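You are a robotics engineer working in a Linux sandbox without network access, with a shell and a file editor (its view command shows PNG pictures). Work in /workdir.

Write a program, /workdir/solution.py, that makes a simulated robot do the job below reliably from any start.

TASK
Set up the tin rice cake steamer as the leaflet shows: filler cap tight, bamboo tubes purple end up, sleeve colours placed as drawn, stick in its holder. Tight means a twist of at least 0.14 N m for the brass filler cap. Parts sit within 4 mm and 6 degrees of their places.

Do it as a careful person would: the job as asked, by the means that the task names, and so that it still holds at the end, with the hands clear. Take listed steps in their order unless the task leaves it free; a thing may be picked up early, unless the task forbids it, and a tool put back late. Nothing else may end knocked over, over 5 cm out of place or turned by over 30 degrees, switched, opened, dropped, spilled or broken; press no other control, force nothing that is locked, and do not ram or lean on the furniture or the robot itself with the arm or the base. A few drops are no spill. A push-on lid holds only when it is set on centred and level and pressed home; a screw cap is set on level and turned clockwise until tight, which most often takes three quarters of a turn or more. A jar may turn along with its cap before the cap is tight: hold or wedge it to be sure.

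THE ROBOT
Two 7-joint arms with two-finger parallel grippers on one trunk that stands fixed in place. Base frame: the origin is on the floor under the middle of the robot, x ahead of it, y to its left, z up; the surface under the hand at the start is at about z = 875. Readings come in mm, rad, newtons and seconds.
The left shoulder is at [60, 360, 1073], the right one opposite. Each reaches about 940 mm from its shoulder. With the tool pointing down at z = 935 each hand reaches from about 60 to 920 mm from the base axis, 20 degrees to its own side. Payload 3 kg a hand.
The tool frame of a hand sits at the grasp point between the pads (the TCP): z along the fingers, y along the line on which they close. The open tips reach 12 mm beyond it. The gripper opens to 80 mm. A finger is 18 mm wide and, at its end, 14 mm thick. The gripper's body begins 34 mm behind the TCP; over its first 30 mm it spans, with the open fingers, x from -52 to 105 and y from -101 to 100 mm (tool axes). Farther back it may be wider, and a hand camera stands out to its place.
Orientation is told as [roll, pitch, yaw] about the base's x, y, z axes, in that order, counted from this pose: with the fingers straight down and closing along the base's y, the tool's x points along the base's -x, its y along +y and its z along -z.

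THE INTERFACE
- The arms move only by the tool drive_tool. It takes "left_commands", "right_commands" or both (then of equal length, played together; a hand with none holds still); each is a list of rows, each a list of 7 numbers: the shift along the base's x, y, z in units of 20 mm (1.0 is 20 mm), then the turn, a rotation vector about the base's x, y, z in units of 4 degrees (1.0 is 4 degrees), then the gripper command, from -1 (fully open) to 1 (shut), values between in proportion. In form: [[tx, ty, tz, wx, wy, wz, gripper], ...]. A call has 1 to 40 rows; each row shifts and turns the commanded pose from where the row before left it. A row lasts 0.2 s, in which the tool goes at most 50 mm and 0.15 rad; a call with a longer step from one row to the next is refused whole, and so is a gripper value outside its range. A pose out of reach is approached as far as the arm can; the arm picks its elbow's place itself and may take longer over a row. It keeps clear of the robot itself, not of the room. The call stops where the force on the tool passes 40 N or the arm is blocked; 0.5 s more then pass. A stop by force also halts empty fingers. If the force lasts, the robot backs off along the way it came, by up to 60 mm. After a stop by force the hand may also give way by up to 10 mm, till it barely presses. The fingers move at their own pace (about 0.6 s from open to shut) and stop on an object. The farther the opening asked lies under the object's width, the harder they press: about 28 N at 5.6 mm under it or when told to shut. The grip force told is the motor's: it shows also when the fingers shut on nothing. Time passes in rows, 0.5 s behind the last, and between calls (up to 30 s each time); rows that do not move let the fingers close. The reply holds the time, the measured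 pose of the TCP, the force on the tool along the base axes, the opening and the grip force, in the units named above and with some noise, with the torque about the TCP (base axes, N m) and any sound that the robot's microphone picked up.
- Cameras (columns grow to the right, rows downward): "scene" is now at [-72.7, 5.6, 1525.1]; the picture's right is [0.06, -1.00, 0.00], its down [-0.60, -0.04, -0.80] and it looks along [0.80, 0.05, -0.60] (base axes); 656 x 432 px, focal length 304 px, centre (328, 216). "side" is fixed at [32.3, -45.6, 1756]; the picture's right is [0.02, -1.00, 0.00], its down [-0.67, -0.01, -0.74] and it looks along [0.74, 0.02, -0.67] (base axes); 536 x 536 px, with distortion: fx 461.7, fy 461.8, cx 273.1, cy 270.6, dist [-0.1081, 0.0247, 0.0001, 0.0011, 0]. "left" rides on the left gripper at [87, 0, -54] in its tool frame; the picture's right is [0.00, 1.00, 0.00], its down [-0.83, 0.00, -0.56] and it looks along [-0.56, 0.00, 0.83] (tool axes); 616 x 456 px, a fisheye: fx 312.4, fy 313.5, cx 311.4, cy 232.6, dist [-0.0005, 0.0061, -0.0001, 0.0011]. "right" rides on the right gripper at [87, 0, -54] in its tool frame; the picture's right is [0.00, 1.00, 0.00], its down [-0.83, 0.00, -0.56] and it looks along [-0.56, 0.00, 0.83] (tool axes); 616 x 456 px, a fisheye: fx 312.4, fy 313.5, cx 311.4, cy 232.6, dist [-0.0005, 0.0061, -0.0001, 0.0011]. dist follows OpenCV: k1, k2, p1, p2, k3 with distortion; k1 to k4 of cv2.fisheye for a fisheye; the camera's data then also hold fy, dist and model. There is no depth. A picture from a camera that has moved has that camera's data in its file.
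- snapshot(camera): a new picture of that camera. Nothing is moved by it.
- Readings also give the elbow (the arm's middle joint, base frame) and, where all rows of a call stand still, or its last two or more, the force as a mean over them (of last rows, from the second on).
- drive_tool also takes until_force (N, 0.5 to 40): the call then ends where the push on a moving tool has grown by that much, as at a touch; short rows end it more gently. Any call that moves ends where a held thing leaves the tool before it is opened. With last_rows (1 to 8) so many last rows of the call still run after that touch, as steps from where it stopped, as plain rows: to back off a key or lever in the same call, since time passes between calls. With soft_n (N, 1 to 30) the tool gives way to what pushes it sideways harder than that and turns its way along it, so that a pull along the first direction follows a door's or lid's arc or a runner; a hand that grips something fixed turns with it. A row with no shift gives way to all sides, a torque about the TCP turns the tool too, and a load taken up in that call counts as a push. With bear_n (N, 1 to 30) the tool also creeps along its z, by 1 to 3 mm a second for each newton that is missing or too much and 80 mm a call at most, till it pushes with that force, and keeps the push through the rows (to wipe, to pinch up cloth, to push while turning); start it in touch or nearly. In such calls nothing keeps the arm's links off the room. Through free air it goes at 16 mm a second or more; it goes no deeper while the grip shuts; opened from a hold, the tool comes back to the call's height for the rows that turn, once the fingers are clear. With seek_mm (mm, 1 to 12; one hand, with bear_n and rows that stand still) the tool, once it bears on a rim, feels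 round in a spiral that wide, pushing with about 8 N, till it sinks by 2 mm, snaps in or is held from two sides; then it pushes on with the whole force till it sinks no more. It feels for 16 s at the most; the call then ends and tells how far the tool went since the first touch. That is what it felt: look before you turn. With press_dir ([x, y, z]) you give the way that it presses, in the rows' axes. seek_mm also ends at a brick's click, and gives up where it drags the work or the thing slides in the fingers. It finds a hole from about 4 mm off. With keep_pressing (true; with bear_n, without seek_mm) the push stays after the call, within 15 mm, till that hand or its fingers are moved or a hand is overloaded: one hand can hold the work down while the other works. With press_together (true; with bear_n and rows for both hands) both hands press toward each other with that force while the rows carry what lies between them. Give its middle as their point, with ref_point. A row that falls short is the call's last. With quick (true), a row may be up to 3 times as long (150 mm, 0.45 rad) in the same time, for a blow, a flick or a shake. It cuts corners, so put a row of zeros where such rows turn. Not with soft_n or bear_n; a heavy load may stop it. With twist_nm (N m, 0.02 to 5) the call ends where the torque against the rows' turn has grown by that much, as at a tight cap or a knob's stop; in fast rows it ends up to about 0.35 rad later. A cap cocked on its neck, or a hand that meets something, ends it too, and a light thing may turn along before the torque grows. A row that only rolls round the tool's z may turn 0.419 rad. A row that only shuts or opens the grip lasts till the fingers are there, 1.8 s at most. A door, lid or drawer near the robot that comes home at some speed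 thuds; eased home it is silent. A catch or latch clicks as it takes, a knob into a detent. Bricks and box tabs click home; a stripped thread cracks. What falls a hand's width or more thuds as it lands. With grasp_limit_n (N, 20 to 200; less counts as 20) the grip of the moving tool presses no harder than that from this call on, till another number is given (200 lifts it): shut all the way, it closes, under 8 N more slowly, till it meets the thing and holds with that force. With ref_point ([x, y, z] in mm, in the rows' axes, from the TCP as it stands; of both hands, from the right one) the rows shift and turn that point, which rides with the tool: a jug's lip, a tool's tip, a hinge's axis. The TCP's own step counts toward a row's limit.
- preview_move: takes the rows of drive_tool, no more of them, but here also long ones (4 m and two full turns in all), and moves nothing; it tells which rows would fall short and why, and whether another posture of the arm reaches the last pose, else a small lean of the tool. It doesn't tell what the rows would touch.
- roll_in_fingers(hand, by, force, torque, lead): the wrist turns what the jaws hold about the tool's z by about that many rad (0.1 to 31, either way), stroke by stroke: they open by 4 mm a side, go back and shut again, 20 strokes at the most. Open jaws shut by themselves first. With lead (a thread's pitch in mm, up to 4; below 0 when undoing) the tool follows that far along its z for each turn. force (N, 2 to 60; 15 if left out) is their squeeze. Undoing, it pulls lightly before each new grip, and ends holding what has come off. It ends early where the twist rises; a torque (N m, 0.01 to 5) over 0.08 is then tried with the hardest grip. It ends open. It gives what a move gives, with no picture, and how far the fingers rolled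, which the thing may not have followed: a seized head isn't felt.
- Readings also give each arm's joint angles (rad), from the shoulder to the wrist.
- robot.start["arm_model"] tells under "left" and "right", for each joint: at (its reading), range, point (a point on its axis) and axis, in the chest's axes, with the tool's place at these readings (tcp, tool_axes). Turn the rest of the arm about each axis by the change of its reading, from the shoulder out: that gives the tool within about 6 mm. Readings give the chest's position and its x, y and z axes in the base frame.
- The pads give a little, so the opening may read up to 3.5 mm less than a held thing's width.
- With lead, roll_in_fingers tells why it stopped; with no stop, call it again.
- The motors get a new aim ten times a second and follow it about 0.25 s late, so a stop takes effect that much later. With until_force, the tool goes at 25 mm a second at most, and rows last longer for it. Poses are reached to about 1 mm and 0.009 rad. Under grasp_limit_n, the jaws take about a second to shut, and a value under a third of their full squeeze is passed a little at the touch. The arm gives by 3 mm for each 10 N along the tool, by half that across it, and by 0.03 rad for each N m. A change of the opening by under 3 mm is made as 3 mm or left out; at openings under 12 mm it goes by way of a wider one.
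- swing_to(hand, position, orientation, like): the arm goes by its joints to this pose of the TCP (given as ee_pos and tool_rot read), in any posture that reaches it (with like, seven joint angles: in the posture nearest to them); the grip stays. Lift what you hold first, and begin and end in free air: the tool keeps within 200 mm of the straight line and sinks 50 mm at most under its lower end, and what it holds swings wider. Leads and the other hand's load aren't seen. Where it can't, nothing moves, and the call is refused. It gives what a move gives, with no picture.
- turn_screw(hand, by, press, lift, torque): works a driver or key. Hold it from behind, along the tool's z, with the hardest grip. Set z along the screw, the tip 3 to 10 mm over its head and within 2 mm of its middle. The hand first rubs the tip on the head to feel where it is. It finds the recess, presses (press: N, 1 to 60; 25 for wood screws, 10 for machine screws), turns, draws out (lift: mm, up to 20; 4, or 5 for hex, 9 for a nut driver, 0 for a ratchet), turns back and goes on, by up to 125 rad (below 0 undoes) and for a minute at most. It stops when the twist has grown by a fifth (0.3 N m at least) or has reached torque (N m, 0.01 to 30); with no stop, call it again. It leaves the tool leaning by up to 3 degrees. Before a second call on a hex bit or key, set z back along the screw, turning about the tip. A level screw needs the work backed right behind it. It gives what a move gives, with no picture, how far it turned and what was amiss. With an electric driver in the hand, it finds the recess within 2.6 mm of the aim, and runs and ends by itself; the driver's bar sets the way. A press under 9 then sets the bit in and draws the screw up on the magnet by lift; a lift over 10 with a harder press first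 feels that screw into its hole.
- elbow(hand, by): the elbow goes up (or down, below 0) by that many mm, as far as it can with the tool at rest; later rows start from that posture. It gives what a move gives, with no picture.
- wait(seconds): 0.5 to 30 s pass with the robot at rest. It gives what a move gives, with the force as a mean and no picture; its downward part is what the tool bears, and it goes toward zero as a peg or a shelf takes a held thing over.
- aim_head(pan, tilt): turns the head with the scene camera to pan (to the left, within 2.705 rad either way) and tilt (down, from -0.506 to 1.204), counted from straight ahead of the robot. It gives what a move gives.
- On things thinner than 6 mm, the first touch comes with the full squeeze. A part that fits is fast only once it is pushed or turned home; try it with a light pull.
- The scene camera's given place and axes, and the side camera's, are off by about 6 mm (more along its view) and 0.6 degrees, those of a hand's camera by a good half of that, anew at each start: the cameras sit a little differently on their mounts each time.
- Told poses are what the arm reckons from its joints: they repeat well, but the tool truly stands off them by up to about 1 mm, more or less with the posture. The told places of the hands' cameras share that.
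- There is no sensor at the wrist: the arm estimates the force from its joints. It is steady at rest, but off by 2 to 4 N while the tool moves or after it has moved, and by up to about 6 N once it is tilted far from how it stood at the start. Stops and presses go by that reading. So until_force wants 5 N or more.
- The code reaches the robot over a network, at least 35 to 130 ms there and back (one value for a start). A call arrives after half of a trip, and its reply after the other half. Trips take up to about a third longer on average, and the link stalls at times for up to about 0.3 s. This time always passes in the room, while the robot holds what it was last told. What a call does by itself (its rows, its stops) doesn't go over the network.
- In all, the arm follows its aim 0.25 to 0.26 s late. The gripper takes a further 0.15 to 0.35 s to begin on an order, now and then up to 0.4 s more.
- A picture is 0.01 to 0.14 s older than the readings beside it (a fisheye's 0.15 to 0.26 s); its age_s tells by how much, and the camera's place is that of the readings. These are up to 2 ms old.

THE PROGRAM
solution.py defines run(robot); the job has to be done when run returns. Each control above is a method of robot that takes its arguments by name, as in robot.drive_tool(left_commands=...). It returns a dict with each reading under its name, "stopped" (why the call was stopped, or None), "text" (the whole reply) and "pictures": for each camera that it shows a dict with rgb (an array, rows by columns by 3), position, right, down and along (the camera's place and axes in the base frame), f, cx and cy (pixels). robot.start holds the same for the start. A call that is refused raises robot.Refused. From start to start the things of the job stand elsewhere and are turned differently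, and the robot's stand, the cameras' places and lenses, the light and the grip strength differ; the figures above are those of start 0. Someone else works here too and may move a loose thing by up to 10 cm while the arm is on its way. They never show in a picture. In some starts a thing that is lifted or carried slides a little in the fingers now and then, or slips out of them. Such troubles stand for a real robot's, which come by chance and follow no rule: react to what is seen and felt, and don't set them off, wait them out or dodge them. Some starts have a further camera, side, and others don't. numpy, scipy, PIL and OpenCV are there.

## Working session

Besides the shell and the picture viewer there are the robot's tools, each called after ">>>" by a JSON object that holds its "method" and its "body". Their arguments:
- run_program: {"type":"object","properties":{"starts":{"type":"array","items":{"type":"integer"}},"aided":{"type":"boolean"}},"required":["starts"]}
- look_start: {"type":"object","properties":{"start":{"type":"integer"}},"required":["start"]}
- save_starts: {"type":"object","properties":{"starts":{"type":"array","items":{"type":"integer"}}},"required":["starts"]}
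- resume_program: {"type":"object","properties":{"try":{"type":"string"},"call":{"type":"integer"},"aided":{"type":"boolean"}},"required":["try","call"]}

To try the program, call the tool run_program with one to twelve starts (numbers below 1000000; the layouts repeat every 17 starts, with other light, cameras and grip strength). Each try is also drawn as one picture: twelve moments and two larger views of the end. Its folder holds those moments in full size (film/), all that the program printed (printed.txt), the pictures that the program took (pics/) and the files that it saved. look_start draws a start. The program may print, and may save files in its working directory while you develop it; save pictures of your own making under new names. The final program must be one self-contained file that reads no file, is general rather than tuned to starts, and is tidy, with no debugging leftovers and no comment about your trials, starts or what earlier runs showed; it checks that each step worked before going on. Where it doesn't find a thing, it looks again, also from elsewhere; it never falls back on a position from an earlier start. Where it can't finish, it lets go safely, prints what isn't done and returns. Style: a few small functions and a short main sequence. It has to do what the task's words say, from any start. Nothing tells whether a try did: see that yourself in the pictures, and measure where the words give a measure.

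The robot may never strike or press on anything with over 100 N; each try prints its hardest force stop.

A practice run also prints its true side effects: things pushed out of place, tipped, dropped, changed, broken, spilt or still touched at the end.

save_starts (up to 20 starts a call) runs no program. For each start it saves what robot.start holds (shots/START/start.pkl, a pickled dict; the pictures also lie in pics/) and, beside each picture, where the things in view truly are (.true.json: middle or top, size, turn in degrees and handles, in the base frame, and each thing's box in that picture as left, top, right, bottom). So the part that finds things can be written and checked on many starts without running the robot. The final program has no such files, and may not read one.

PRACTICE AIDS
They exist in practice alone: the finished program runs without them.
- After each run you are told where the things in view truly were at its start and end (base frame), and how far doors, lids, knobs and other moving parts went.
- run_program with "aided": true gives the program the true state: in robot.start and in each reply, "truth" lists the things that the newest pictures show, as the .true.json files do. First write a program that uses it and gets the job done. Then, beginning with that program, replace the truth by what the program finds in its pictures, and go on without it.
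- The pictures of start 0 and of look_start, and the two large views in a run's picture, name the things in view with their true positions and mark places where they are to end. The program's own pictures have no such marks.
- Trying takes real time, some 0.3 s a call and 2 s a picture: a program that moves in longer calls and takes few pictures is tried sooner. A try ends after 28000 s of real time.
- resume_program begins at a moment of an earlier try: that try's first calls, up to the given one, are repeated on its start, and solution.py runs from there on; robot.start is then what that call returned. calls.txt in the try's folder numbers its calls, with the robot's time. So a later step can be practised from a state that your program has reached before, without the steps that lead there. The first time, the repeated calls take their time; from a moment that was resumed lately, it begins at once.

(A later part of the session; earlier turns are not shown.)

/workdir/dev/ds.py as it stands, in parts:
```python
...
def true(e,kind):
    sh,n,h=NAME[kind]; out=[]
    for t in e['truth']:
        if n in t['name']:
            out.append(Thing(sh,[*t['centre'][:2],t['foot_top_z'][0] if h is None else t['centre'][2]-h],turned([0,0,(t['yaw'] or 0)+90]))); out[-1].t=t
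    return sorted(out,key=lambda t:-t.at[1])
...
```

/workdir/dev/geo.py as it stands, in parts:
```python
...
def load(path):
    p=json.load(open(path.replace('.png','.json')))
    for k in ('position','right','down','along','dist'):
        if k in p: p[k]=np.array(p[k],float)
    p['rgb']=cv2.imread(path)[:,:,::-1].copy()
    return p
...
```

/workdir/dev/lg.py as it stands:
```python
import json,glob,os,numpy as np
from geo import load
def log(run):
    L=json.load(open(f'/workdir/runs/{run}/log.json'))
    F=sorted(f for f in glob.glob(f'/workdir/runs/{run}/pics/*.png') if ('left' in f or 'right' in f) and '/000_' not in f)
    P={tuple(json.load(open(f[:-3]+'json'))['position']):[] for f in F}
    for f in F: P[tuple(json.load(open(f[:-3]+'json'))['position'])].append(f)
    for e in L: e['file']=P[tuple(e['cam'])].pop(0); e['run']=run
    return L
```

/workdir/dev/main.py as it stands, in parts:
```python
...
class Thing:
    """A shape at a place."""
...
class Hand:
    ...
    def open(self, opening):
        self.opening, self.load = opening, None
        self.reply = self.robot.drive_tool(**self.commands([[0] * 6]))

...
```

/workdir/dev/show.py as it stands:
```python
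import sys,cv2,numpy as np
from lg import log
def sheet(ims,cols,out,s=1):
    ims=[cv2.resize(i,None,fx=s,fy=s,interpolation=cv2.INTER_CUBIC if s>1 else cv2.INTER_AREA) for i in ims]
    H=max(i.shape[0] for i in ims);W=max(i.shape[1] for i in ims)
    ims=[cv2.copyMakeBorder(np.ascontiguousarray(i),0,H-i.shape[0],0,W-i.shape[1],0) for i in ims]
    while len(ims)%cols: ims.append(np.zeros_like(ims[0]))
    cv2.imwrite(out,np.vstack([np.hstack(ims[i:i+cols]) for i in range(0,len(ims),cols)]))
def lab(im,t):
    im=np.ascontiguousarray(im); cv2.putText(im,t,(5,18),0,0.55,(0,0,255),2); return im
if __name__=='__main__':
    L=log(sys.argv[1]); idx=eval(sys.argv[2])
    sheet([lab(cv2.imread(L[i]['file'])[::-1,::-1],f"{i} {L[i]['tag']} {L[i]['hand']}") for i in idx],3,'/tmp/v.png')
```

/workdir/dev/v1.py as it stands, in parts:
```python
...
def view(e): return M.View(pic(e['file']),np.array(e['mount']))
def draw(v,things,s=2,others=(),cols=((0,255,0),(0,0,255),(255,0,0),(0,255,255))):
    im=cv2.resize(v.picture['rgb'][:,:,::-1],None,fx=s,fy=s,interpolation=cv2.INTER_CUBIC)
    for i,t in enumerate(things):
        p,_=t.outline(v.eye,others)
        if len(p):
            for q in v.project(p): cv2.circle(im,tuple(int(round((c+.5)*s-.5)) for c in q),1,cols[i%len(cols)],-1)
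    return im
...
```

```bash
cd /workdir; sed -n 270,540p dev/main.py
```

```text
    shifts, guesses, found = grid(min(radius, 25), 2), [], []
    for cell, axes in product(around + grid(radius + 24, 50), turns):
        thing = Thing(shape, cell, axes)
        if views[0].shows(views[0].project(thing.point(UP * shape.rings[0][3]))):
            scores = views[0].likeness(thing, others if radius <= 25 else (), shifts)
            guesses.append((scores.max(), Thing(shape, cell + shifts[scores.argmax()], axes)))
    for _, thing in sorted(guesses, key=lambda guess: -guess[0])[:12]:
        if all(norm(thing.at - other.at) > 20 for other in others if other.shape is shape):
            fit(views, thing, give, others)
            found.append((np.mean([view.likeness(thing, others) for view in views]), thing))
    score, thing = max(found, key=lambda guess: guess[0], default=(0, None))
    return thing if score >= shape.least * doubt else None


def discover(views, shape, around, others):
    """Find a shape anywhere near a point, at its height, or give None."""
    if shape is LEAFLET:
        turns = [turned(UP * heading) @ turned((0, -60, 0)) for heading in (-12, 0, 12)]
        return detect(views, shape, around, 300, turns, (5, 5, 3, 3, 3, 3))
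    if not shape.keyed:
        return detect(views, shape, around, 300, [np.eye(3)], LOOSE, others)
    rim = replace(shape, solids=shape.solids[:1], rings=shape.rings[:1], paint=shape.paint[:1])
    rim = detect(views, rim, around, 300, [np.eye(3)], LOOSE)
    return rim and detect(views, shape, rim.at, 3, [turned(UP * heading) for heading in range(0, 360, 5)], LOOSE)


# ---------------------------------------------------------------- moving

DOWN = np.diag([-1., 1., -1.])
CAMERA, GAZE = np.array([87., 0., -54.]), unit(np.array([-.4, 0., 1.]))
BODY = np.vstack([box((-32, 32), (-102, 102), (-90, -34), step=14), box((32, 105), (-16, 16), (-75, -34), step=14),
                  box((-55, 55), (-55, 55), (-260, -100), step=40)])
FINGER = np.vstack([box((-9, 9), (0, 14), (-8, 12), step=10), box((-10, 10), (8, 26), (-34, -18), step=10)])
STRETCH = 700               # of the arm from its shoulder, less the wrist's offset


def tool_axes(attitude):
    return turned(UP * attitude[0]) @ turned((0, -attitude[1], 0)) @ DOWN


class Hand:
    """An arm with its gripper and camera. at, attitude and axes are its commanded pose."""

    def __init__(self, robot, side):
        self.robot, self.side, self.reply = robot, side, robot.start
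        outward = 1 if side == 'left' else -1
        self.shoulder = np.array(robot.start['chest position']) + (60, 360 * outward, 0)
        self.home = np.array([520., 380 * outward, 1210])
        self.mount, self.attitude, self.opening = np.zeros(6), np.zeros(2), 80
        self.load = self.hold = self.origin = None
        self.take_pose()

    def read(self, name):
        return np.array(self.reply[f'{self.side}_{name}'], float)

    def take_pose(self):
        self.at = self.read('ee_pos')
        self.axes = Rotation.from_euler('xyz', self.read('tool_rot')).as_matrix() @ DOWN
        heading = self.attitude[0] + wrapped(bearing(self.axes[:, 1]) - 90 - self.attitude[0])
        self.attitude = np.array([heading, bearing((-self.axes[2, 2], self.axes[:, 2] @ polar(1, heading)))])

    def commands(self, rows):
        return {self.side + '_commands': [[*map(float, row), 1 - self.opening / 40] for row in rows]}

    def plan(self, to, attitude, step=35, turn=7):
        askew, swing = turn_between(tool_axes(self.attitude), self.axes), attitude - self.attitude
        shares = np.linspace(0, 1, int(max(norm(to - self.at) / step, (abs(swing).sum() + norm(askew)) / turn)) + 2)
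        axes = [turned(askew * (1 - share)) @ tool_axes(self.attitude + share * swing) for share in shares]
        return [[*(to - self.at) * shares[1] / 20, *turn_between(old, new) / 4] for old, new in zip(axes, axes[1:])]

    def move(self, to, attitude=None, step=35, turn=7, rest=3, **guard):
        """Go straight to a pose. With a guard, tell whether a touch ended the move."""
        attitude = self.attitude if attitude is None else np.array(attitude, float)
        rows = self.plan(to, attitude, step, turn) + [[0] * 6] * rest
        for first in range(0, len(rows), 40):
            self.reply = self.robot.drive_tool(**self.commands(rows[first:first + 40]), **guard)
            if self.reply['stopped']:
                break
        stopped, short = self.reply['stopped'], 'out of reach' in self.reply['text'] and norm(self.read('ee_pos') - to) > 2
        self.at, self.attitude, self.axes = np.array(to, float), attitude, tool_axes(attitude)
        if stopped or short or norm(self.read('ee_pos') - to) > 1.6:
            self.take_pose()
        if self.load:
            self.load.at, self.load.axes = self.at + self.axes @ self.hold.at, self.axes @ self.hold.axes
            if 'left the tool' in (stopped or '') or self.read('width') < self.load.shape.grip[1] - 6:
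                self.load = None
                raise Mishap('it slipped out of the fingers')
        if (stopped and not guard) or (short and not stopped):
            raise Mishap(f'the {self.side} arm did not get through')
        return bool(stopped)

    def open(self, opening):
        self.opening, self.load = opening, None
        self.reply = self.robot.drive_tool(**self.commands([[0] * 6]))

    def grip(self, width):
        self.open(0)
        if abs(self.read('width') - width) > 4:
            self.open(width + 14)
            raise Mishap('the fingers missed it')

    def carry(self, thing):
        """Note how a thing sits in the fingers."""
        self.load, self.hold = thing, Thing(thing.shape, (thing.at - self.at) @ self.axes, self.axes.T @ thing.axes)

    def look(self):
        return View(self.robot.snapshot(camera=self.side)['pictures'][self.side], self.mount)

    def stretch(self, at, attitude):
        along = tool_axes(attitude)[:, 2]
        wrist = at - 207 * along - self.shoulder
        return np.hypot(wrist @ along, norm(np.cross(wrist, along)) - 88)

    def reaches(self, high, low, attitude):
        rows = self.plan(high, np.array(attitude, float), 80, 15) + [[*(low - high) / 20, 0, 0, 0]]
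        return 'fall short' not in self.robot.preview_move(**self.commands(rows))['text']

    def room(self, at, attitude, things, opening=None):
        """Tell how far the hand would be from the things and the tray; with no opening given, its load too."""
        finger = FINGER + (0, (opening or self.read('width')) / 2, 0)
        points = [BODY, finger, finger * (1, -1, 1)]
        if self.load and not opening:
            points += [self.hold.point((x, y, z) + polar(radius, np.arange(0, 360, 30)))
                       for x, y, radius, bottom, top, _ in (*self.load.shape.solids, *self.load.shape.bulk) for z in (bottom, top)]
        points = at + np.vstack(points) @ tool_axes(attitude).T
        return min([points[:, 2].min() - TRAY] + [thing.distance(points) for thing in things])


# ---------------------------------------------------------------- the job

class Job:
    """What is known of the counter, and the moves that build the steamer on it."""

    def __init__(self, robot):
        self.robot, self.left, self.right = robot, Hand(robot, 'left'), Hand(robot, 'right')
        self.things, self.fitted, self.spare = {}, [], None
        self.seats = {'lid': ('boiler', (0, 0, 98)), 'pipe': ('lid', (*PIPE_AT, 22)), 'holder': ('lid', (*HOLDER_AT, -14)),
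                      'cap': ('pipe', (0, 0, -5)), 'stick': ('holder', (0, 0, -60)),
                      **{tube: ('lid', (*at, 10)) for tube, at in zip(TUBES, SOCKETS)}}

    def others(self, *names):
        return [thing for name, thing in self.things.items() if name not in names]

    def seat(self, name):
        base, place = self.seats[name]
        return Thing(SHAPES[name], self.things[base].point(place), turned(UP * self.things[base].heading))

    # -- getting about

    def travel(self, hand, to, attitude, alone=True):
        """Go to a pose by the lowest clear way, after the other hand has made room."""
        if alone:
            self.make_way(hand)
        things = [thing for thing in self.things.values() if thing is not hand.load]
        for height in np.arange(min(hand.at[2], to[2]), 1300, 10):
            start, end = (at * FLAT + UP * max(at[2], height) for at in (hand.at, to))
            if all(hand.room(start + share * (end - start), hand.attitude + share * (attitude - hand.attitude), things) > 10
                   for share in np.linspace(0, 1, 16)):
                break
        if start[2] > hand.at[2] + 1:
            hand.move(start, step=25, rest=1)
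        if end[2] > to[2] + 1:
            hand.move(end, attitude, rest=1)
        hand.move(to, attitude)

    def park(self, hand):
        if norm(hand.at - hand.home) > 5:
            self.travel(hand, hand.home, (0, 0), alone=False)

    def make_way(self, hand):
        self.park(self.right if hand is self.left else self.left)

    def choose(self, hand, options, rise, things, opening):
        """Pick from poses, the better first, one with room for the open hand and in reach from above."""
        def merit(option):
            at, attitude = option
            stretch = max(hand.stretch(at, attitude), hand.stretch(at + rise * UP, attitude))
            return min(hand.room(at, attitude, things, opening), 12) + min(0, STRETCH - stretch)

        self.make_way(hand)
        ranked = sorted(((merit(option) - .05 * rank, *option) for rank, option in enumerate(options)), key=lambda o: -o[0])
        for _, at, attitude in ranked[:12]:
            if hand.room(at, attitude, things, opening) > 1 and hand.reaches(at + rise * UP, at, attitude):
                return at, attitude
        raise Mishap(f'there is no room for the {hand.side} hand')

    def look_at(self, hand, point, heading, distance, lean=0):
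        for farther, more in product((0, 40, 80), (0, 10, 20, 30)):
            attitude = (heading, lean + more)
            to = point - tool_axes(attitude) @ (CAMERA + (distance + farther) * GAZE)
            if hand.stretch(to, attitude) < STRETCH and hand.room(to, attitude, self.others(), 80) > 20:
                self.travel(hand, to, attitude)
                hand.open(80)
                return hand.look()
        raise Mishap(f'the {hand.side} hand cannot look there')

    # -- finding things

    def search(self, hand, names, around):
        """Look for things from one pair of lookouts after another, till all are found."""
        missing = list(names)
        for offset, heading in ((0, 0), (-100, 30), (100, -30), (0, 60), (0, -60)):
            middle = around * FLAT + (0, offset, TRAY)
            views = [self.look_at(hand, middle + polar(side, heading + 90), heading, 410) for side in (-50, 50)]
            for name in list(missing):
                height = {'boiler': COUNTER, 'leaflet': 936}.get(name, TRAY)
                thing = discover(views, SHAPES[name], middle * FLAT + height * UP, self.others(*missing))
                if thing:
                    self.things[name] = thing
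                    missing.remove(name)
            if not missing:
                return
        raise Mishap('cannot find the ' + ', '.join(missing))

    def sight(self, views, name, radius, give, near=None, doubt=1):
        """Find a thing again near its known place, and tell whether it is there."""
        near = near or self.things[name]
        others = self.others(name, 'boiler')
        thing = detect(views, near.shape, near.at, radius, [near.axes], give, others, doubt)
        if thing:
            self.things[name] = thing
        return bool(thing)

    def calibrate(self, hand):
        """Learn how the camera sits on the hand, from views of the lid all round, near and far."""
        lid = self.things['lid'] = self.things['lid'].standing(TRAY)
        ahead = bearing(lid.at - hand.shoulder)
        views = [self.look_at(hand, lid.at, ahead + side, distance)
                 for side, distance in ((55, 270), (0, 360), (-55, 270), (-20, 170))]
        fit(views, lid, (30, 30, .3, 0, 0, 10), self.others('lid'), (14, 12, 10, 8, 6, 6, 4, 3, 2.5, 2.5), (3, 3, 3, .35, .35, .35))
        if min(view.likeness(lid) for view in views) < LID.least:
            hand.mount[:] = 0
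            raise Mishap('the views of the lid do not agree')

    def survey(self):
        self.search(self.left, ['boiler', 'leaflet'], np.array([700, 280, 0]))
        self.search(self.right, PARTS, np.array([700, -180, 0]))
        self.calibrate(self.right)
        self.calibrate(self.left)
        tubes = sorted((self.things[name] for name in TUBES), key=lambda tube: -tube.at[1])
        self.things.update(zip(TUBES, tubes))
        self.things['rack'] = Thing(Shape([(*thing.at[:2], 30, 0, 28, 0) for thing in (*tubes, self.things['stick'])]), TRAY * UP)
        self.spare = self.things['lid'].at.copy()

    def read_leaflet(self):
        """Read from the view from above which sleeve goes on which tube."""
        view = self.look_at(self.left, self.things['leaflet'].at, 0, 170, lean=20)
        if not self.sight([view], 'leaflet', 20, (5, 5, 5, 3, 3, 3)):
            raise Mishap('cannot make out the drawing')
        colours = []
        for at in SOCKETS:
            ring = view.project(self.things['leaflet'].point((*SCALE * at, 0) + polar(7.4, np.arange(0, 360, 10))))
            hue = cv2.cvtColor(sample(view.rgb, ring[None]).mean(1, keepdims=True), cv2.COLOR_RGB2HSV)[0, 0, 0]
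            colours.append(min(SLEEVES, key=lambda colour: abs(wrapped(hue - np.mean(COLOURS[colour], 0)[0]))))
        if len(set(colours)) < len(SOCKETS):
            raise Mishap('cannot make out the colours')
        self.seats.update({colour + ' sleeve': (tube, (0, 0, 24)) for colour, tube in zip(colours, TUBES)})

    def refresh(self):
        """Check that the loose parts are where they were, and search for those that are not."""
        loose = [name for name in PARTS if name not in self.fitted]
        view = self.look_at(self.right, np.mean([self.things[name].at for name in loose], 0) * FLAT + TRAY * UP, 0, 400)
        gone = [name for name in loose if not self.sight([view], name, 14, LEVEL, self.things[name].standing(TRAY))]
        for name in gone:
            at = self.things[name].at
            self.search(self.left if at[1] > self.spare[1] + 60 else self.right, [name], at)

    def measure_boiler(self):
        views = [self.look_at(self.left, self.things['boiler'].at + 100 * UP, heading, 270) for heading in (30, -70)]
        if not self.sight(views, 'boiler', 14, LEVEL, self.things['boiler'].standing(COUNTER)):
            self.search(self.left, ['boiler'], self.things['boiler'].at)
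```

```bash
cd /workdir; sed -n 540,800p dev/main.py; cat dev/tail.py; cat dev/build
```

```text
            self.search(self.left, ['boiler'], self.things['boiler'].at)
            raise Mishap('the boiler has moved')

    def in_place(self, name):
        """Look whether a part sits in its place."""
        view = self.look_at(self.left, self.things['boiler'].at + 130 * UP, 0, 290, lean=12)
        before, seat = self.things[name], self.seat(name)
        if self.sight([view], name, 10, LOOSE, seat):
            thing = self.things[name]
            askew = abs(wrapped(thing.heading - seat.heading)) * thing.shape.keyed
            if norm((thing.at - seat.at) * FLAT) < 4 and abs(thing.at[2] - seat.at[2]) < 3 and max(thing.tilt, askew) < 5:
                return True
        self.things[name] = before
        return False

    # -- handling things

    def grips(self, hand, thing):
        """List the poses in which the hand may take a thing, the better first."""
        height, _, leans = thing.shape.grip
        if thing.shape is LID:
            return [(thing.point((*at, height)), (wrapped(thing.heading + bearing(at) + side), lean))
                    for lean in leans for at, side in ((SOCKETS[2], 90), (SOCKETS[2], -90))]
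        at = thing.point(height * UP)
        return [(at, (bearing(at - hand.shoulder) + side, lean)) for lean in leans for side in sorted(range(-110, 111, 10), key=abs)]

    def check_load(self, hand, view):
        """See how the load sits in the fingers, and tell how far it has slid out since it was gripped."""
        thing, guesses = hand.load, []
        slides = np.arange(-32, 8)[:, None] * thing.axes[:, 2]
        for ahead in (-4, 0, 4):
            guess = Thing(thing.shape, thing.at + ahead * np.cross(hand.axes[:, 1], thing.axes[:, 2]), thing.axes)
            guess.at += slides[view.likeness(guess, shifts=slides).argmax()]
            fit([view], guess, HELD, reaches=(8, 6, 4, 3, 2.5, 2.5))
            misses, weights = view.misfit(guess, (), 3).T[12:]
            guesses.append((np.mean(weights / (1 + misses ** 2)), guess.at, guess.axes))
        _, thing.at, thing.axes = max(guesses, key=lambda guess: guess[0])
        hand.carry(thing)
        if thing.local(hand.at)[2] > thing.shape.grip[0] + 8:
            raise Mishap('it has slid too far in the fingers')

    def pick(self, hand, name):
        thing = self.things[name]
        width = thing.shape.grip[1]
        at, attitude = self.choose(hand, self.grips(hand, thing), 60, self.others(name), width + 14)
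        place = thing.local(at)
        hand.open(width + 14)
        self.travel(hand, at + 55 * UP, attitude)
        if not self.sight([hand.look()], name, 14, LOOSE):
            raise Mishap('it is no longer there')
        turn = wrapped(self.things[name].heading - thing.heading) * thing.shape.keyed
        thing = self.things[name]
        hand.move(thing.point(place) + 35 * UP, (attitude[0] + turn, attitude[1]))
        if hand.move(thing.point(place), step=8, until_force=8):
            raise Mishap('the fingers met something')
        hand.grip(width)
        hand.carry(thing)
        hand.origin = thing.at * FLAT + TRAY * UP, hand.attitude
        hand.move(hand.at + 45 * UP, step=15)
        self.check_load(hand, hand.look())

    def upright(self, hand, at, heading):
        """Give the pose of the hand at a heading in which its load stands upright at a point."""
        attitude = (heading, bearing((-hand.hold.axes[2, 2], -hand.hold.axes[0, 2])))
        return at - tool_axes(attitude) @ hand.hold.at, attitude

    def stances(self, hand, at):
        ahead = bearing(at - hand.shoulder)
        return [self.upright(hand, at, ahead + side) for side in sorted(range(-110, 111, 10), key=abs)]

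    def release(self, hand):
        hand.open(hand.load.shape.grip[1] + 12)
        hand.move(hand.at + 60 * UP, step=15, rest=1)

    def put_down(self, hand, at, attitude):
        self.travel(hand, at + 30 * UP, attitude)
        hand.move(at - 18 * UP, step=3, until_force=6)
        self.release(hand)

    def pass_over(self, name):
        """Stand a part on a free spot that both hands reach."""
        self.pick(self.right, name)
        others = self.others(name)
        spot = max(self.spare + (-25, 15, 0) + grid(30, 15),
                   key=lambda at: min(60, *(thing.distance(at[None] + 20 * UP) for thing in others)) - .01 * norm(at - self.spare - (-30, 20, 0)))
        self.put_down(self.right, *self.choose(self.right, self.stances(self.right, spot), 50, others, SHAPES[name].grip[1] + 12))

    def insert(self, hand, name):
        """Lower the load into its place, after a look at both from the side; on a miss, try a little off."""
        base, thing = self.seats[name][0], hand.load
        depth = {'lid': 24, 'cap': 5, 'stick': 60, **dict.fromkeys(TUBES, 24)}.get(name, 126)
        stay = 38 * UP * name.endswith('sleeve')
        seat = self.seat(name)
        options = self.stances(hand, seat.at + stay)
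        if thing.shape.keyed:
            options = [self.upright(hand, seat.at, hand.attitude[0] + wrapped(seat.heading - thing.heading))]
        heading = self.choose(hand, options, depth - stay[2] + 12, self.others(name, base), thing.shape.grip[1] + 12)[1][0]
        above = (depth + 12) * UP
        for nudge in (0 * UP, *(polar(1.8, angle) for angle in (0, 180, 90, 270))):
            aside = min((polar(50, heading + side) for side in (-90, 90)), key=lambda way: way @ (seat.at - hand.shoulder))
            self.travel(hand, *self.upright(hand, seat.at + above + aside, heading))
            view = hand.look()
            self.check_load(hand, view)
            if thing.shape.keyed:
                heading = hand.attitude[0] + wrapped(seat.heading - thing.heading)
            elif not self.sight([view], base, 8, LEVEL if SHAPES[base] is not TUBE else LOOSE, doubt=.7):
                raise Mishap(f'the {base} is not where it was')
            seat = self.seat(name)
            mouth = seat.at + depth * self.things[base].axes[:, 2] + nudge
            hand.move(*self.upright(hand, mouth + 10 * UP, heading))
            goal = hand.at - (10 + depth) * UP + stay
            hand.move(goal - 6 * UP * (not stay.any()), step=3, until_force=9 if name == 'lid' else 6)
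            if hand.at[2] < goal[2] + min(7, depth / 2):
                return self.release(hand)
            hand.move(self.upright(hand, mouth + 12 * UP, heading)[0], step=10)
        raise Mishap('it does not go in')

    def clear_hands(self):
        """Put back what is held, let go and lift the hands."""
        self.robot.wait(seconds=1.5)
        for hand in (self.left, self.right):
            try:
                if hand.load:
                    spot, attitude = hand.origin
                    self.put_down(hand, *self.upright(hand, spot, attitude[0]))
            except Mishap as mishap:
                print('While putting it back:', mishap)
            hand.open(max(hand.opening, min(80, hand.read('width') + 12)))
            if hand.at[2] < 1160:
                hand.move(hand.at + 50 * UP, step=10, until_force=15)

    # -- the steps

    def install(self, name):
        hand = self.right if name == 'stick' else self.left
        if norm((self.things[name].at - self.seat(name).at) * FLAT) > 30 or not self.in_place(name):
            if name == 'lid':
                self.measure_boiler()
            self.refresh()
            if hand is self.left and name != 'lid' and self.things[name].at[1] < self.spare[1] - 110:
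                self.pass_over(name)
            self.pick(hand, name)
            self.insert(hand, name)
            if not self.in_place(name):
                raise Mishap('it is not in its place')
        self.fitted.append(name)
        if name == 'lid':
            self.things['lid'] = self.things['lid'].standing(self.seat('lid').at[2])
            self.things.update(pipe=self.seat('pipe'), holder=self.seat('holder'))

    def hold_boiler(self):
        """Take the boiler by the stick's holder, and give the point from which the hand came in."""
        hand, attitude = self.right, (self.things['boiler'].heading + 50, 45)
        view = self.look_at(hand, self.things['holder'].at, attitude[0], 210, lean=20)
        if not self.sight([view], 'holder', 8, LEVEL):
            raise Mishap('the holder is not where it was')
        at = self.things['holder'].at - polar(4, attitude[0]) - 14 * UP
        back = at - 80 * tool_axes(attitude)[:, 2]
        hand.open(36)
        self.travel(hand, back, attitude)
        return at, back

    def twist(self):
        """Turn on slowly and give the torque that the cap bears, as the difference that letting go makes."""
        hand = self.left
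        hand.move(hand.at, hand.attitude - (16, 0), turn=2, rest=5, twist_nm=1)
        torque = hand.read('wrist_torque')[2]
        hand.open(38)
        hand.move(hand.at, rest=4)
        return torque - hand.read('wrist_torque')[2]

    def tighten(self):
        """Screw the cap down stroke by stroke while the right hand keeps the boiler from turning."""
        hand, lean, torques = self.left, 12, []
        holder, back = self.hold_boiler()
        try:
            if self.right.move(holder, step=8, until_force=10):
                raise Mishap('the fingers met the boiler')
            self.right.grip(17)
            hand.open(38)
            self.travel(hand, self.things['cap'].at + 85 * UP, (55, lean), alone=False)
            if not self.sight([hand.look()], 'cap', 8, LOOSE):
                raise Mishap('the cap is not where it was')
            at = self.things['cap'].point(32 * UP) * FLAT + UP * (self.things['pipe'].at[2] + 21)
            hand.move(at + 30 * UP)
            for _ in range(20):
                if hand.move(at, (55, lean), step=8, turn=8, rest=2, until_force=10 if hand.at[2] > at[2] + 10 else 25):
                    raise Mishap('the fingers met something')
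                hand.grip(31)
                if torques and torques[-1] > .12 or hand.move(at - .7 * UP, (-65, lean), rest=1, twist_nm=.3):
                    torques.append(self.twist())
                    if len(torques) > 1 and min(torques[-2:]) > .12 and np.mean(torques[-2:]) > .19:
                        break
                else:
                    hand.open(38)
            else:
                raise Mishap('it does not get tight')
        finally:
            hand.open(max(38, hand.opening))
            hand.move(hand.at + 60 * UP * (hand.at[2] < 1100), step=15, rest=1)
            self.right.open(36)
            self.right.move(back, step=15)
        self.seats['cap'] = ('pipe', (0, 0, -11))
        if not self.in_place('cap'):
            raise Mishap('it is not screwed down')

    def attempt(self, title, step, *arguments):
        """Carry out a step, beginning it anew after a mishap, and tell whether it was done."""
        for _ in range(TRIES):
            try:
                step(*arguments)
                return True
            except (Mishap, self.robot.Refused) as mishap:
                print(f'{title}: {mishap}')
                self.clear_hands()
        return False


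def steps(job):
    yield 'find the parts', job.survey
    yield 'read the leaflet', job.read_leaflet
    yield 'put on the lid', job.install, 'lid'
    yield 'put on the cap', job.install, 'cap'
    yield 'tighten the cap', job.tighten
    for name in (*TUBES, *(name for name in job.seats if name.endswith('sleeve')), 'stick'):
        yield f'put in the {name}', job.install, name


def run(robot):
    job = Job(robot)
    for title, *step in steps(job):
        if not job.attempt(title, *step):
            print(f'Not done: {title}, and all that follows it.')
            break
    else:
        print('The steamer is set up.')
    job.park(job.left)
    job.park(job.right)


# ---- dev logging
import sys, time, json, pickle, traceback
np.set_printoptions(precision=1, suppress=True, linewidth=200)
_D = dict(truth=[], n=0, job=None, looks=[])
_HALF = {'lid': 17, 'cap': 16, 'tube': 75, 'sleeve': 35, 'stick': 87.5}
def _kind(shape):
    for n, s in SHAPES.items():
        if s is shape: return n.split()[-1]
    return 'rim'
def _err(thing):
    k = _kind(thing.shape); T = [t for t in _D['truth'] if k in t['name']]
    if not T or k not in (*_HALF, 'boiler'): return ''
    mid = thing.point(UP * _HALF.get(k, 60)); t = min(T, key=lambda t: norm(mid - t['centre']))
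    return f"ERR {mid - t['centre']} tt {t['tilt']}" + (f" dyaw {wrapped(thing.heading - (t['yaw'] or 0) - 90):.1f}" if thing.shape.keyed else '')
_look = Hand.look
def look(self):
    r = self.robot.snapshot(camera=self.side); _D['truth'] = r.get('truth', []); _D['n'] += 1
    v = View(r['pictures'][self.side], self.mount); v.n = _D['n']
    _D['looks'].append(dict(n=v.n, hand=self.side, cam=list(map(float, v.picture['position'])), mount=self.mount.tolist(), tcp=self.at.tolist(), att=self.attitude.tolist(), caller=[f.name for f in traceback.extract_stack()[-5:-1]],
        things={n: (t.at.tolist(), t.axes.tolist()) for n, t in _D['job'].things.items()}, truth=[{k: t.get(k) for k in ('name', 'centre', 'yaw', 'tilt', 'foot_top_z')} for t in _D['truth']]))
    json.dump(_D['looks'], open('log.json', 'w'))
    return v
Hand.look = look
_detect = detect
def detect(views, shape, around, radius, turns, give, others=(), doubt=1):
    least, shape.least = shape.least, -1; t0 = time.process_time()
    thing = _detect(views, shape, around, radius, turns, give, others); shape.least = least; least *= doubt
    score = np.mean([v.likeness(thing, others) for v in views]) if thing else 0
    print(f"   SEE {_kind(shape)} #{views[0].n} {_D['job'] and [h.side for h in (_D['job'].left, _D['job'].right) if h.mount is views[0].mount][0]} r{radius} {score:.2f}{'' if score >= least else ' LOW'} by {sys._getframe(2).f_code.co_name}", thing and f"{thing.at} d{thing.at - around if radius < 30 else ''} tilt {thing.tilt:.1f} {_err(thing)}", f'{time.process_time() - t0:.1f}s')
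    return thing if score >= least else None
_move = Hand.move
def move(self, to, attitude=None, **k):
    try: return _move(self, to, attitude, **k)
    finally:
        st = self.reply['stopped']
        if any(w in self.reply['text'].lower() for w in ('thud', 'crack', 'click', 'sound', 'hear')): print('   SOUND', [l for l in self.reply['text'].split('\n') if any(w in l.lower() for w in ('thud', 'crack', 'click', 'sound', 'hear'))])
        if st or 'out of reach' in self.reply['text'] or norm(self.read('ee_pos') - to) > 1.6:
            print('   STOP' if st else '   SHORT', self.side, sys._getframe(1).f_code.co_name, self.read('ee_pos'), 'to', np.array(to), self.attitude, 'F', self.read('ft_force'), 'w', self.read('width'), (st or '')[:45], '' if st else self.reply[self.side + '_joint angles'])
Hand.move = move
def _wrap(name, after):
    f = getattr(Job, name)
    def g(self, *a, **k):
        try: r = f(self, *a, **k)
        except Mishap as m: print(f'  MISHAP {name}: {m}'); raise
        after(self, r, *a); return r
    setattr(Job, name, g)
_wrap('check_load', lambda j, r, h, v: print(f"   LOAD {_kind(h.load.shape)} #{v.n} {h.side} {v.likeness(h.load)[0]:.2f} tcp in thing {h.load.local(h.at) @ turned(UP * (h.attitude[0] - h.load.heading))} tilt {h.load.tilt:.1f} w {h.read('width')}", _err(h.load)))
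_wrap('choose', lambda j, r, h, o, rise, things, op: print('   CHOOSE', h.side, r[0], np.array(r[1]), f'room {h.room(*r, things, op):.1f} stretch {h.stretch(r[0] + rise * UP, r[1]):.0f}'))
_wrap('calibrate', lambda j, r, h: print('   MOUNT', h.side, h.mount * [1, 1, 1, 10, 10, 10], j.things['lid'].at, _err(j.things['lid'])))
_wrap('twist', lambda j, r: print(f'   TORQUE {r:.2f}', j.left.attitude))
_wrap('read_leaflet', lambda j, r: print('   COLOURS', [(n, s[0]) for n, s in j.seats.items() if 'sleeve' in n]))
_wrap('park', lambda j, r, h: abs(h.read('joint angles')[[0, 2]]).sum() > 1.2 and print('   POSTURE', h.side, h.reply[h.side + '_joint angles']))
_attempt = Job.attempt
def attempt(self, title, *a):
    _D['job'] = self; print('STEP', title, max(h.reply['clock'] for h in (self.left, self.right)), f'cpu {time.process_time():.0f}'); return _attempt(self, title, *a)
Job.attempt = attempt
_run = run
def run(robot):
    out = sys.stdout; sys.stdout = open('out.txt', 'w', buffering=1)
    try: _run(robot)
    except Exception: traceback.print_exc(file=sys.stdout)
    sys.stdout = out; lines = [l.strip() for l in open('out.txt')]
    print([l[:70] for l in lines if l[:4] in ('put ', 'tigh', 'find', 'read', 'Not ', 'The ', 'Whil')][-6:], lines[-1][:100])
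#!/bin/sh
cd /workdir; cat dev/main.py dev/tail.py > solution.py; dev/py -c "import solution" && wc -l dev/main.py
```

```bash
cd /workdir
cat dev/v1.py; dev/py -c "
import json
for s in (0,5):
  T=json.load(open(f'shots/{s}/pics/000_scene.true.json'))
  T=T if isinstance(T,list) else T.get('things',T)
  for t in T:
    if any(w in t['name'] for w in ('rack','tray','tube','stick','counter')): print(s,{k:v for k,v in t.items() if k not in ('box',)})
" | cut -c1-260; grep -h "MISHAP\|left the" runs/026_*/out.txt | grep -i "slip\|left the" | cut -c1-150 | head -30
```

```text
import sys,cv2,numpy as np,json,importlib
from lg import log
from geo import load
from show import sheet,lab
import main as M
def pic(f):
    j=json.load(open(f[:-3]+'json')); j['rgb']=cv2.imread(f)[:,:,::-1].copy()
    for k in ('position','right','down','along'): j[k]=np.array(j[k],float)
    return j
def view(e): return M.View(pic(e['file']),np.array(e['mount']))
def draw(v,things,s=2,others=(),cols=((0,255,0),(0,0,255),(255,0,0),(0,255,255))):
    im=cv2.resize(v.picture['rgb'][:,:,::-1],None,fx=s,fy=s,interpolation=cv2.INTER_CUBIC)
    for i,t in enumerate(things):
        p,_=t.outline(v.eye,others)
        if len(p):
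            for q in v.project(p): cv2.circle(im,tuple(int(round((c+.5)*s-.5)) for c in q),1,cols[i%len(cols)],-1)
    return im
def thing(e,n): return M.Thing(M.SHAPES[n],e['things'][n][0],np.array(e['things'][n][1]))
if __name__=='__main__':
    L=log(sys.argv[1]); ims=[]
    for i in eval(sys.argv[2]):
        e=L[i-1]; v=view(e); ims.append(lab(draw(v,[thing(e,n) for n in sys.argv[3:]])[::-1,::-1],f"#{e['n']} {e['hand']}"))
    sheet(ims,2,'/tmp/v.png',.75)
0 {'name': 'bamboo tube', 'centre': [803.0, -155.0, 956.0], 'size': [30.0, 30.0, 150.0], 'yaw': -88.0, 'tilt': 0, 'foot_top_z': [881.0, 1031.0]}
0 {'name': 'bamboo tube', 'centre': [805.0, -211.0, 956.0], 'size': [30.0, 30.0, 150.0], 'yaw': -88.0, 'tilt': 0, 'foot_top_z': [881.0, 1031.0]}
0 {'name': 'bamboo tube', 'centre': [807.0, -267.0, 956.0], 'size': [30.0, 30.0, 150.0], 'yaw': -88.0, 'tilt': 0, 'foot_top_z': [881.0, 1031.0]}
0 {'name': 'push stick', 'centre': [807.0, -313.0, 969.0], 'size': [16.0, 16.0, 175.0], 'yaw': -88.0, 'tilt': 1, 'foot_top_z': [881.0, 1056.0]}
0 {'name': 'steamer parts tray', 'centre': [747.0, -124.0, 892.0], 'size': [440.0, 200.0, 34.0], 'yaw': -88.0, 'tilt': 0, 'foot_top_z': [875.0, 909.0]}
5 {'name': 'bamboo tube', 'centre': [741.0, -159.0, 956.0], 'size': [30.0, 30.0, 150.0], 'yaw': -94.0, 'tilt': 0, 'foot_top_z': [881.0, 1031.0]}
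5 {'name': 'bamboo tube', 'centre': [737.0, -215.0, 956.0], 'size': [30.0, 30.0, 150.0], 'yaw': -94.0, 'tilt': 0, 'foot_top_z': [881.0, 1031.0]}
5 {'name': 'bamboo tube', 'centre': [732.0, -271.0, 956.0], 'size': [30.0, 30.0, 150.0], 'yaw': -94.0, 'tilt': 0, 'foot_top_z': [881.0, 1031.0]}
5 {'name': 'push stick', 'centre': [727.0, -317.0, 969.0], 'size': [16.0, 16.0, 175.0], 'yaw': -94.0, 'tilt': 1, 'foot_top_z': [881.0, 1056.0]}
5 {'name': 'steamer parts tray', 'centre': [689.0, -122.0, 892.0], 'size': [440.0, 200.0, 34.0], 'yaw': -94.0, 'tilt': 0, 'foot_top_z': [875.0, 909.0]}
```

```bash
cd /workdir; ls runs | tail -16; grep -h "STOP" runs/026_*/out.txt | grep -i "held thing" | cut -c1-170 | head -30; grep -c . runs/026_start6/out.txt; tail -25 runs/026_start6/out.txt | cut -c1-160; ls runs/026_start6/pics | tail -5;  ls runs/026_start3/pics | tail -3
```

```text
024_start9
025_start2
025_start5
026_start0
026_start1
026_start10
026_start11
026_start12
026_start13
026_start3
026_start4
026_start6
026_start7
026_start8
026_start9
027_start9
   STOP right pick [ 651.2 -373.5  951.5] to [ 651.5 -373.4  953.3] [68.6 23.9] F [2.2 1.3 0.3] w 0.0 stopped in row 4 (right hand): the held thing 
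   STOP left pick [654.8 -47.1 989.7] to [654.4 -47.5 990.4] [-34.1  20.1] F [0.3 0.2 0.1] w 26.1 stopped in row 5 (left hand): the held thing  
   STOP left pick [655.9 -46.2 989.3] to [656.4 -47.3 990.1] [-34.4  19.9] F [ 1.   0.8 -1.3] w 24.0 stopped in row 7 (left hand): the held thing  
   STOP right pick [ 684.4 -228.1  989.3] to [ 683.9 -228.6  990.1] [-18.   20.1] F [-1.7  0.7  0.7] w 29.3 stopped in row 7 (right hand): the held thing 
   STOP right travel [ 631.  -307.2 1038.4] to [ 631.  -306.5 1038.3] [65.5 24.3] F [ 0.2  2.3 -1. ] w 0.0 stopped in row 5 (right hand): the held thing 
   STOP left pick [640.4  10.6 951.7] to [639.9  10.3 952. ] [-54.1  10.1] F [ 1.6  0.8 -0.2] w 7.9 stopped in row 5 (left hand): the held thing  
   STOP left travel [ 641.     9.2 1011.9] to [ 640.    10.1 1012.1] [-53.8  10.1] F [1.3 0.  0.2] w 0.0 stopped in row 4 (left hand): the held thing  
   STOP right pick [ 736.8 -110.1 1058.4] to [ 737.4 -109.8 1058.1] [-49.9  20. ] F [-0.7 -0.6  1.3] w 0.0 stopped in row 7 (right hand): the held thing 
   STOP right pick [632.6 -83.9 989.6] to [633.3 -83.8 990.1] [-44.   20.1] F [ 0.1 -0.8  0.9] w 29.2 stopped in row 6 (right hand): the held thing 
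   STOP right travel [ 655.4   40.8 1025.4] to [ 656.    54.2 1025. ] [35.2 20. ] F [ 0.1 -1.1  1. ] w 0.0 stopped in row 8 (right hand): the held thing 
139
   SEE cap #45 right r14 0.31 LOW by pick [ 612.7 -304.6  881.1] d[-0.1 -2.1  0.1] tilt 0.0 ERR [-3.3 -7.6  0.1] tt 91 0.0s
put on the cap: it is no longer there
   SEE tube #46 right r14 0.80 by refresh [ 742.5 -159.2  881. ] d[ 0.2  0.3 -0. ] tilt 0.0 ERR [-0.5 -0.2 -0. ] tt 0 0.0s
   SEE tube #46 right r14 0.84 by refresh [ 737.7 -215.5  881. ] d[ 0.   0.2 -0. ] tilt 0.0 ERR [-1.3 -0.5 -0. ] tt 0 0.0s
   SEE tube #46 right r14 0.80 by refresh [ 734.2 -271.5  881. ] d[ 0.7  0.1 -0. ] tilt 0.0 ERR [-0.8 -0.5 -0. ] tt 0 0.0s
   SEE sleeve #46 right r14 0.71 by refresh [ 636.5 -188.2  881. ] d[ 0.4 -0.   0. ] tilt 0.0 ERR [-0.5 -0.2  0. ] tt 0 0.0s
   SEE sleeve #46 right r14 0.85 by refresh [ 631.6 -251.8  881. ] d[0.3 0.4 0. ] tilt 0.0 ERR [-1.4  0.2  0. ] tt 0 0.0s
   SEE sleeve #46 right r14 0.66 by refresh [ 641.2 -123.9  881. ] d[0.5 0.5 0. ] tilt 0.0 ERR [-0.8  0.1  0. ] tt 0 0.0s
   SEE cap #46 right r14 0.44 by refresh [ 619.5 -286.4  881. ] d[ 6.7 16.2 -0. ] tilt 0.0 ERR [ 3.5 10.6 -0. ] tt 91 0.0s
   SEE stick #46 right r14 0.65 by refresh [ 729.5 -316.9  881. ] d[ 0.4  0.  -0. ] tilt 0.0 ERR [-2.5  0.1  0.5] tt 0 0.0s
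   CHOOSE right [ 619.5 -286.4  908. ] [47.5 24. ] room 1.1 stretch 422
   SEE cap #47 right r14 0.23 LOW by pick [ 614.  -301.2  880.7] d[ -5.5 -14.8  -0.3] tilt 0.0 ERR [-2.  -4.2 -0.3] tt 91 0.0s
put on the cap: it is no longer there
   SEE tube #48 right r14 0.80 by refresh [ 742.6 -159.3  881. ] d[ 0.1 -0.1 -0. ] tilt 0.0 ERR [-0.4 -0.3 -0. ] tt 0 0.0s
   SEE tube #48 right r14 0.85 by refresh [ 738.1 -215.4  881. ] d[ 0.4  0.1 -0. ] tilt 0.0 ERR [-0.9 -0.4 -0. ] tt 0 0.0s
   SEE tube #48 right r14 0.82 by refresh [ 733.7 -271.4  881. ] d[-0.5  0.1 -0. ] tilt 0.0 ERR [-1.3 -0.4 -0. ] tt 0 0.0s
   SEE sleeve #48 right r14 0.70 by refresh [ 636.3 -188.   881. ] d[-0.2  0.2  0. ] tilt 0.0 ERR [-0.7  0.   0. ] tt 0 0.0s
   SEE sleeve #48 right r14 0.81 by refresh [ 631.8 -252.1  881. ] d[ 0.2 -0.3  0. ] tilt 0.0 ERR [-1.2 -0.1  0. ] tt 0 0.0s
   SEE sleeve #48 right r14 0.66 by refresh [ 641.1 -124.   881. ] d[-0.1 -0.1  0. ] tilt 0.0 ERR [-0.9 -0.   0. ] tt 0 0.0s
   SEE cap #48 right r14 0.43 by refresh [ 612.7 -300.7  881. ] d[ -6.8 -14.4  -0. ] tilt 0.0 ERR [-3.3 -3.7 -0. ] tt 91 0.0s
   SEE stick #48 right r14 0.63 by refresh [ 729.5 -316.8  881. ] d[ 0.   0.1 -0. ] tilt 0.0 ERR [-2.5  0.2  0.5] tt 0 0.0s
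   CHOOSE right [ 612.7 -300.7  908. ] [46.1 24. ] room 12.3 stretch 414
   SEE cap #49 right r14 0.33 LOW by pick [ 611.7 -303.7  880.8] d[-1.  -3.  -0.2] tilt 0.0 ERR [-4.3 -6.7 -0.2] tt 91 0.0s
put on the cap: it is no longer there
Not done: put on the cap, and all that follows it.
227_right.png
234_right.json
234_right.png
239_right.json
239_right.png
590_right.png
593_right.json
593_right.png
```

```bash
cd /workdir; dev/py -c "
import v1,cv2
from show import sheet,lab
from lg import log
L=log('026_start6'); A=log('026_start3')
ims=[lab(v1.draw(v1.view(e),[])[::-1,::-1],str(e['n'])+e['hand']) for e in (L[47],L[48],A[-1],A[-2])]
sheet(ims,2,'/tmp/v.png',.7)
"
```

```text
(no output)
```

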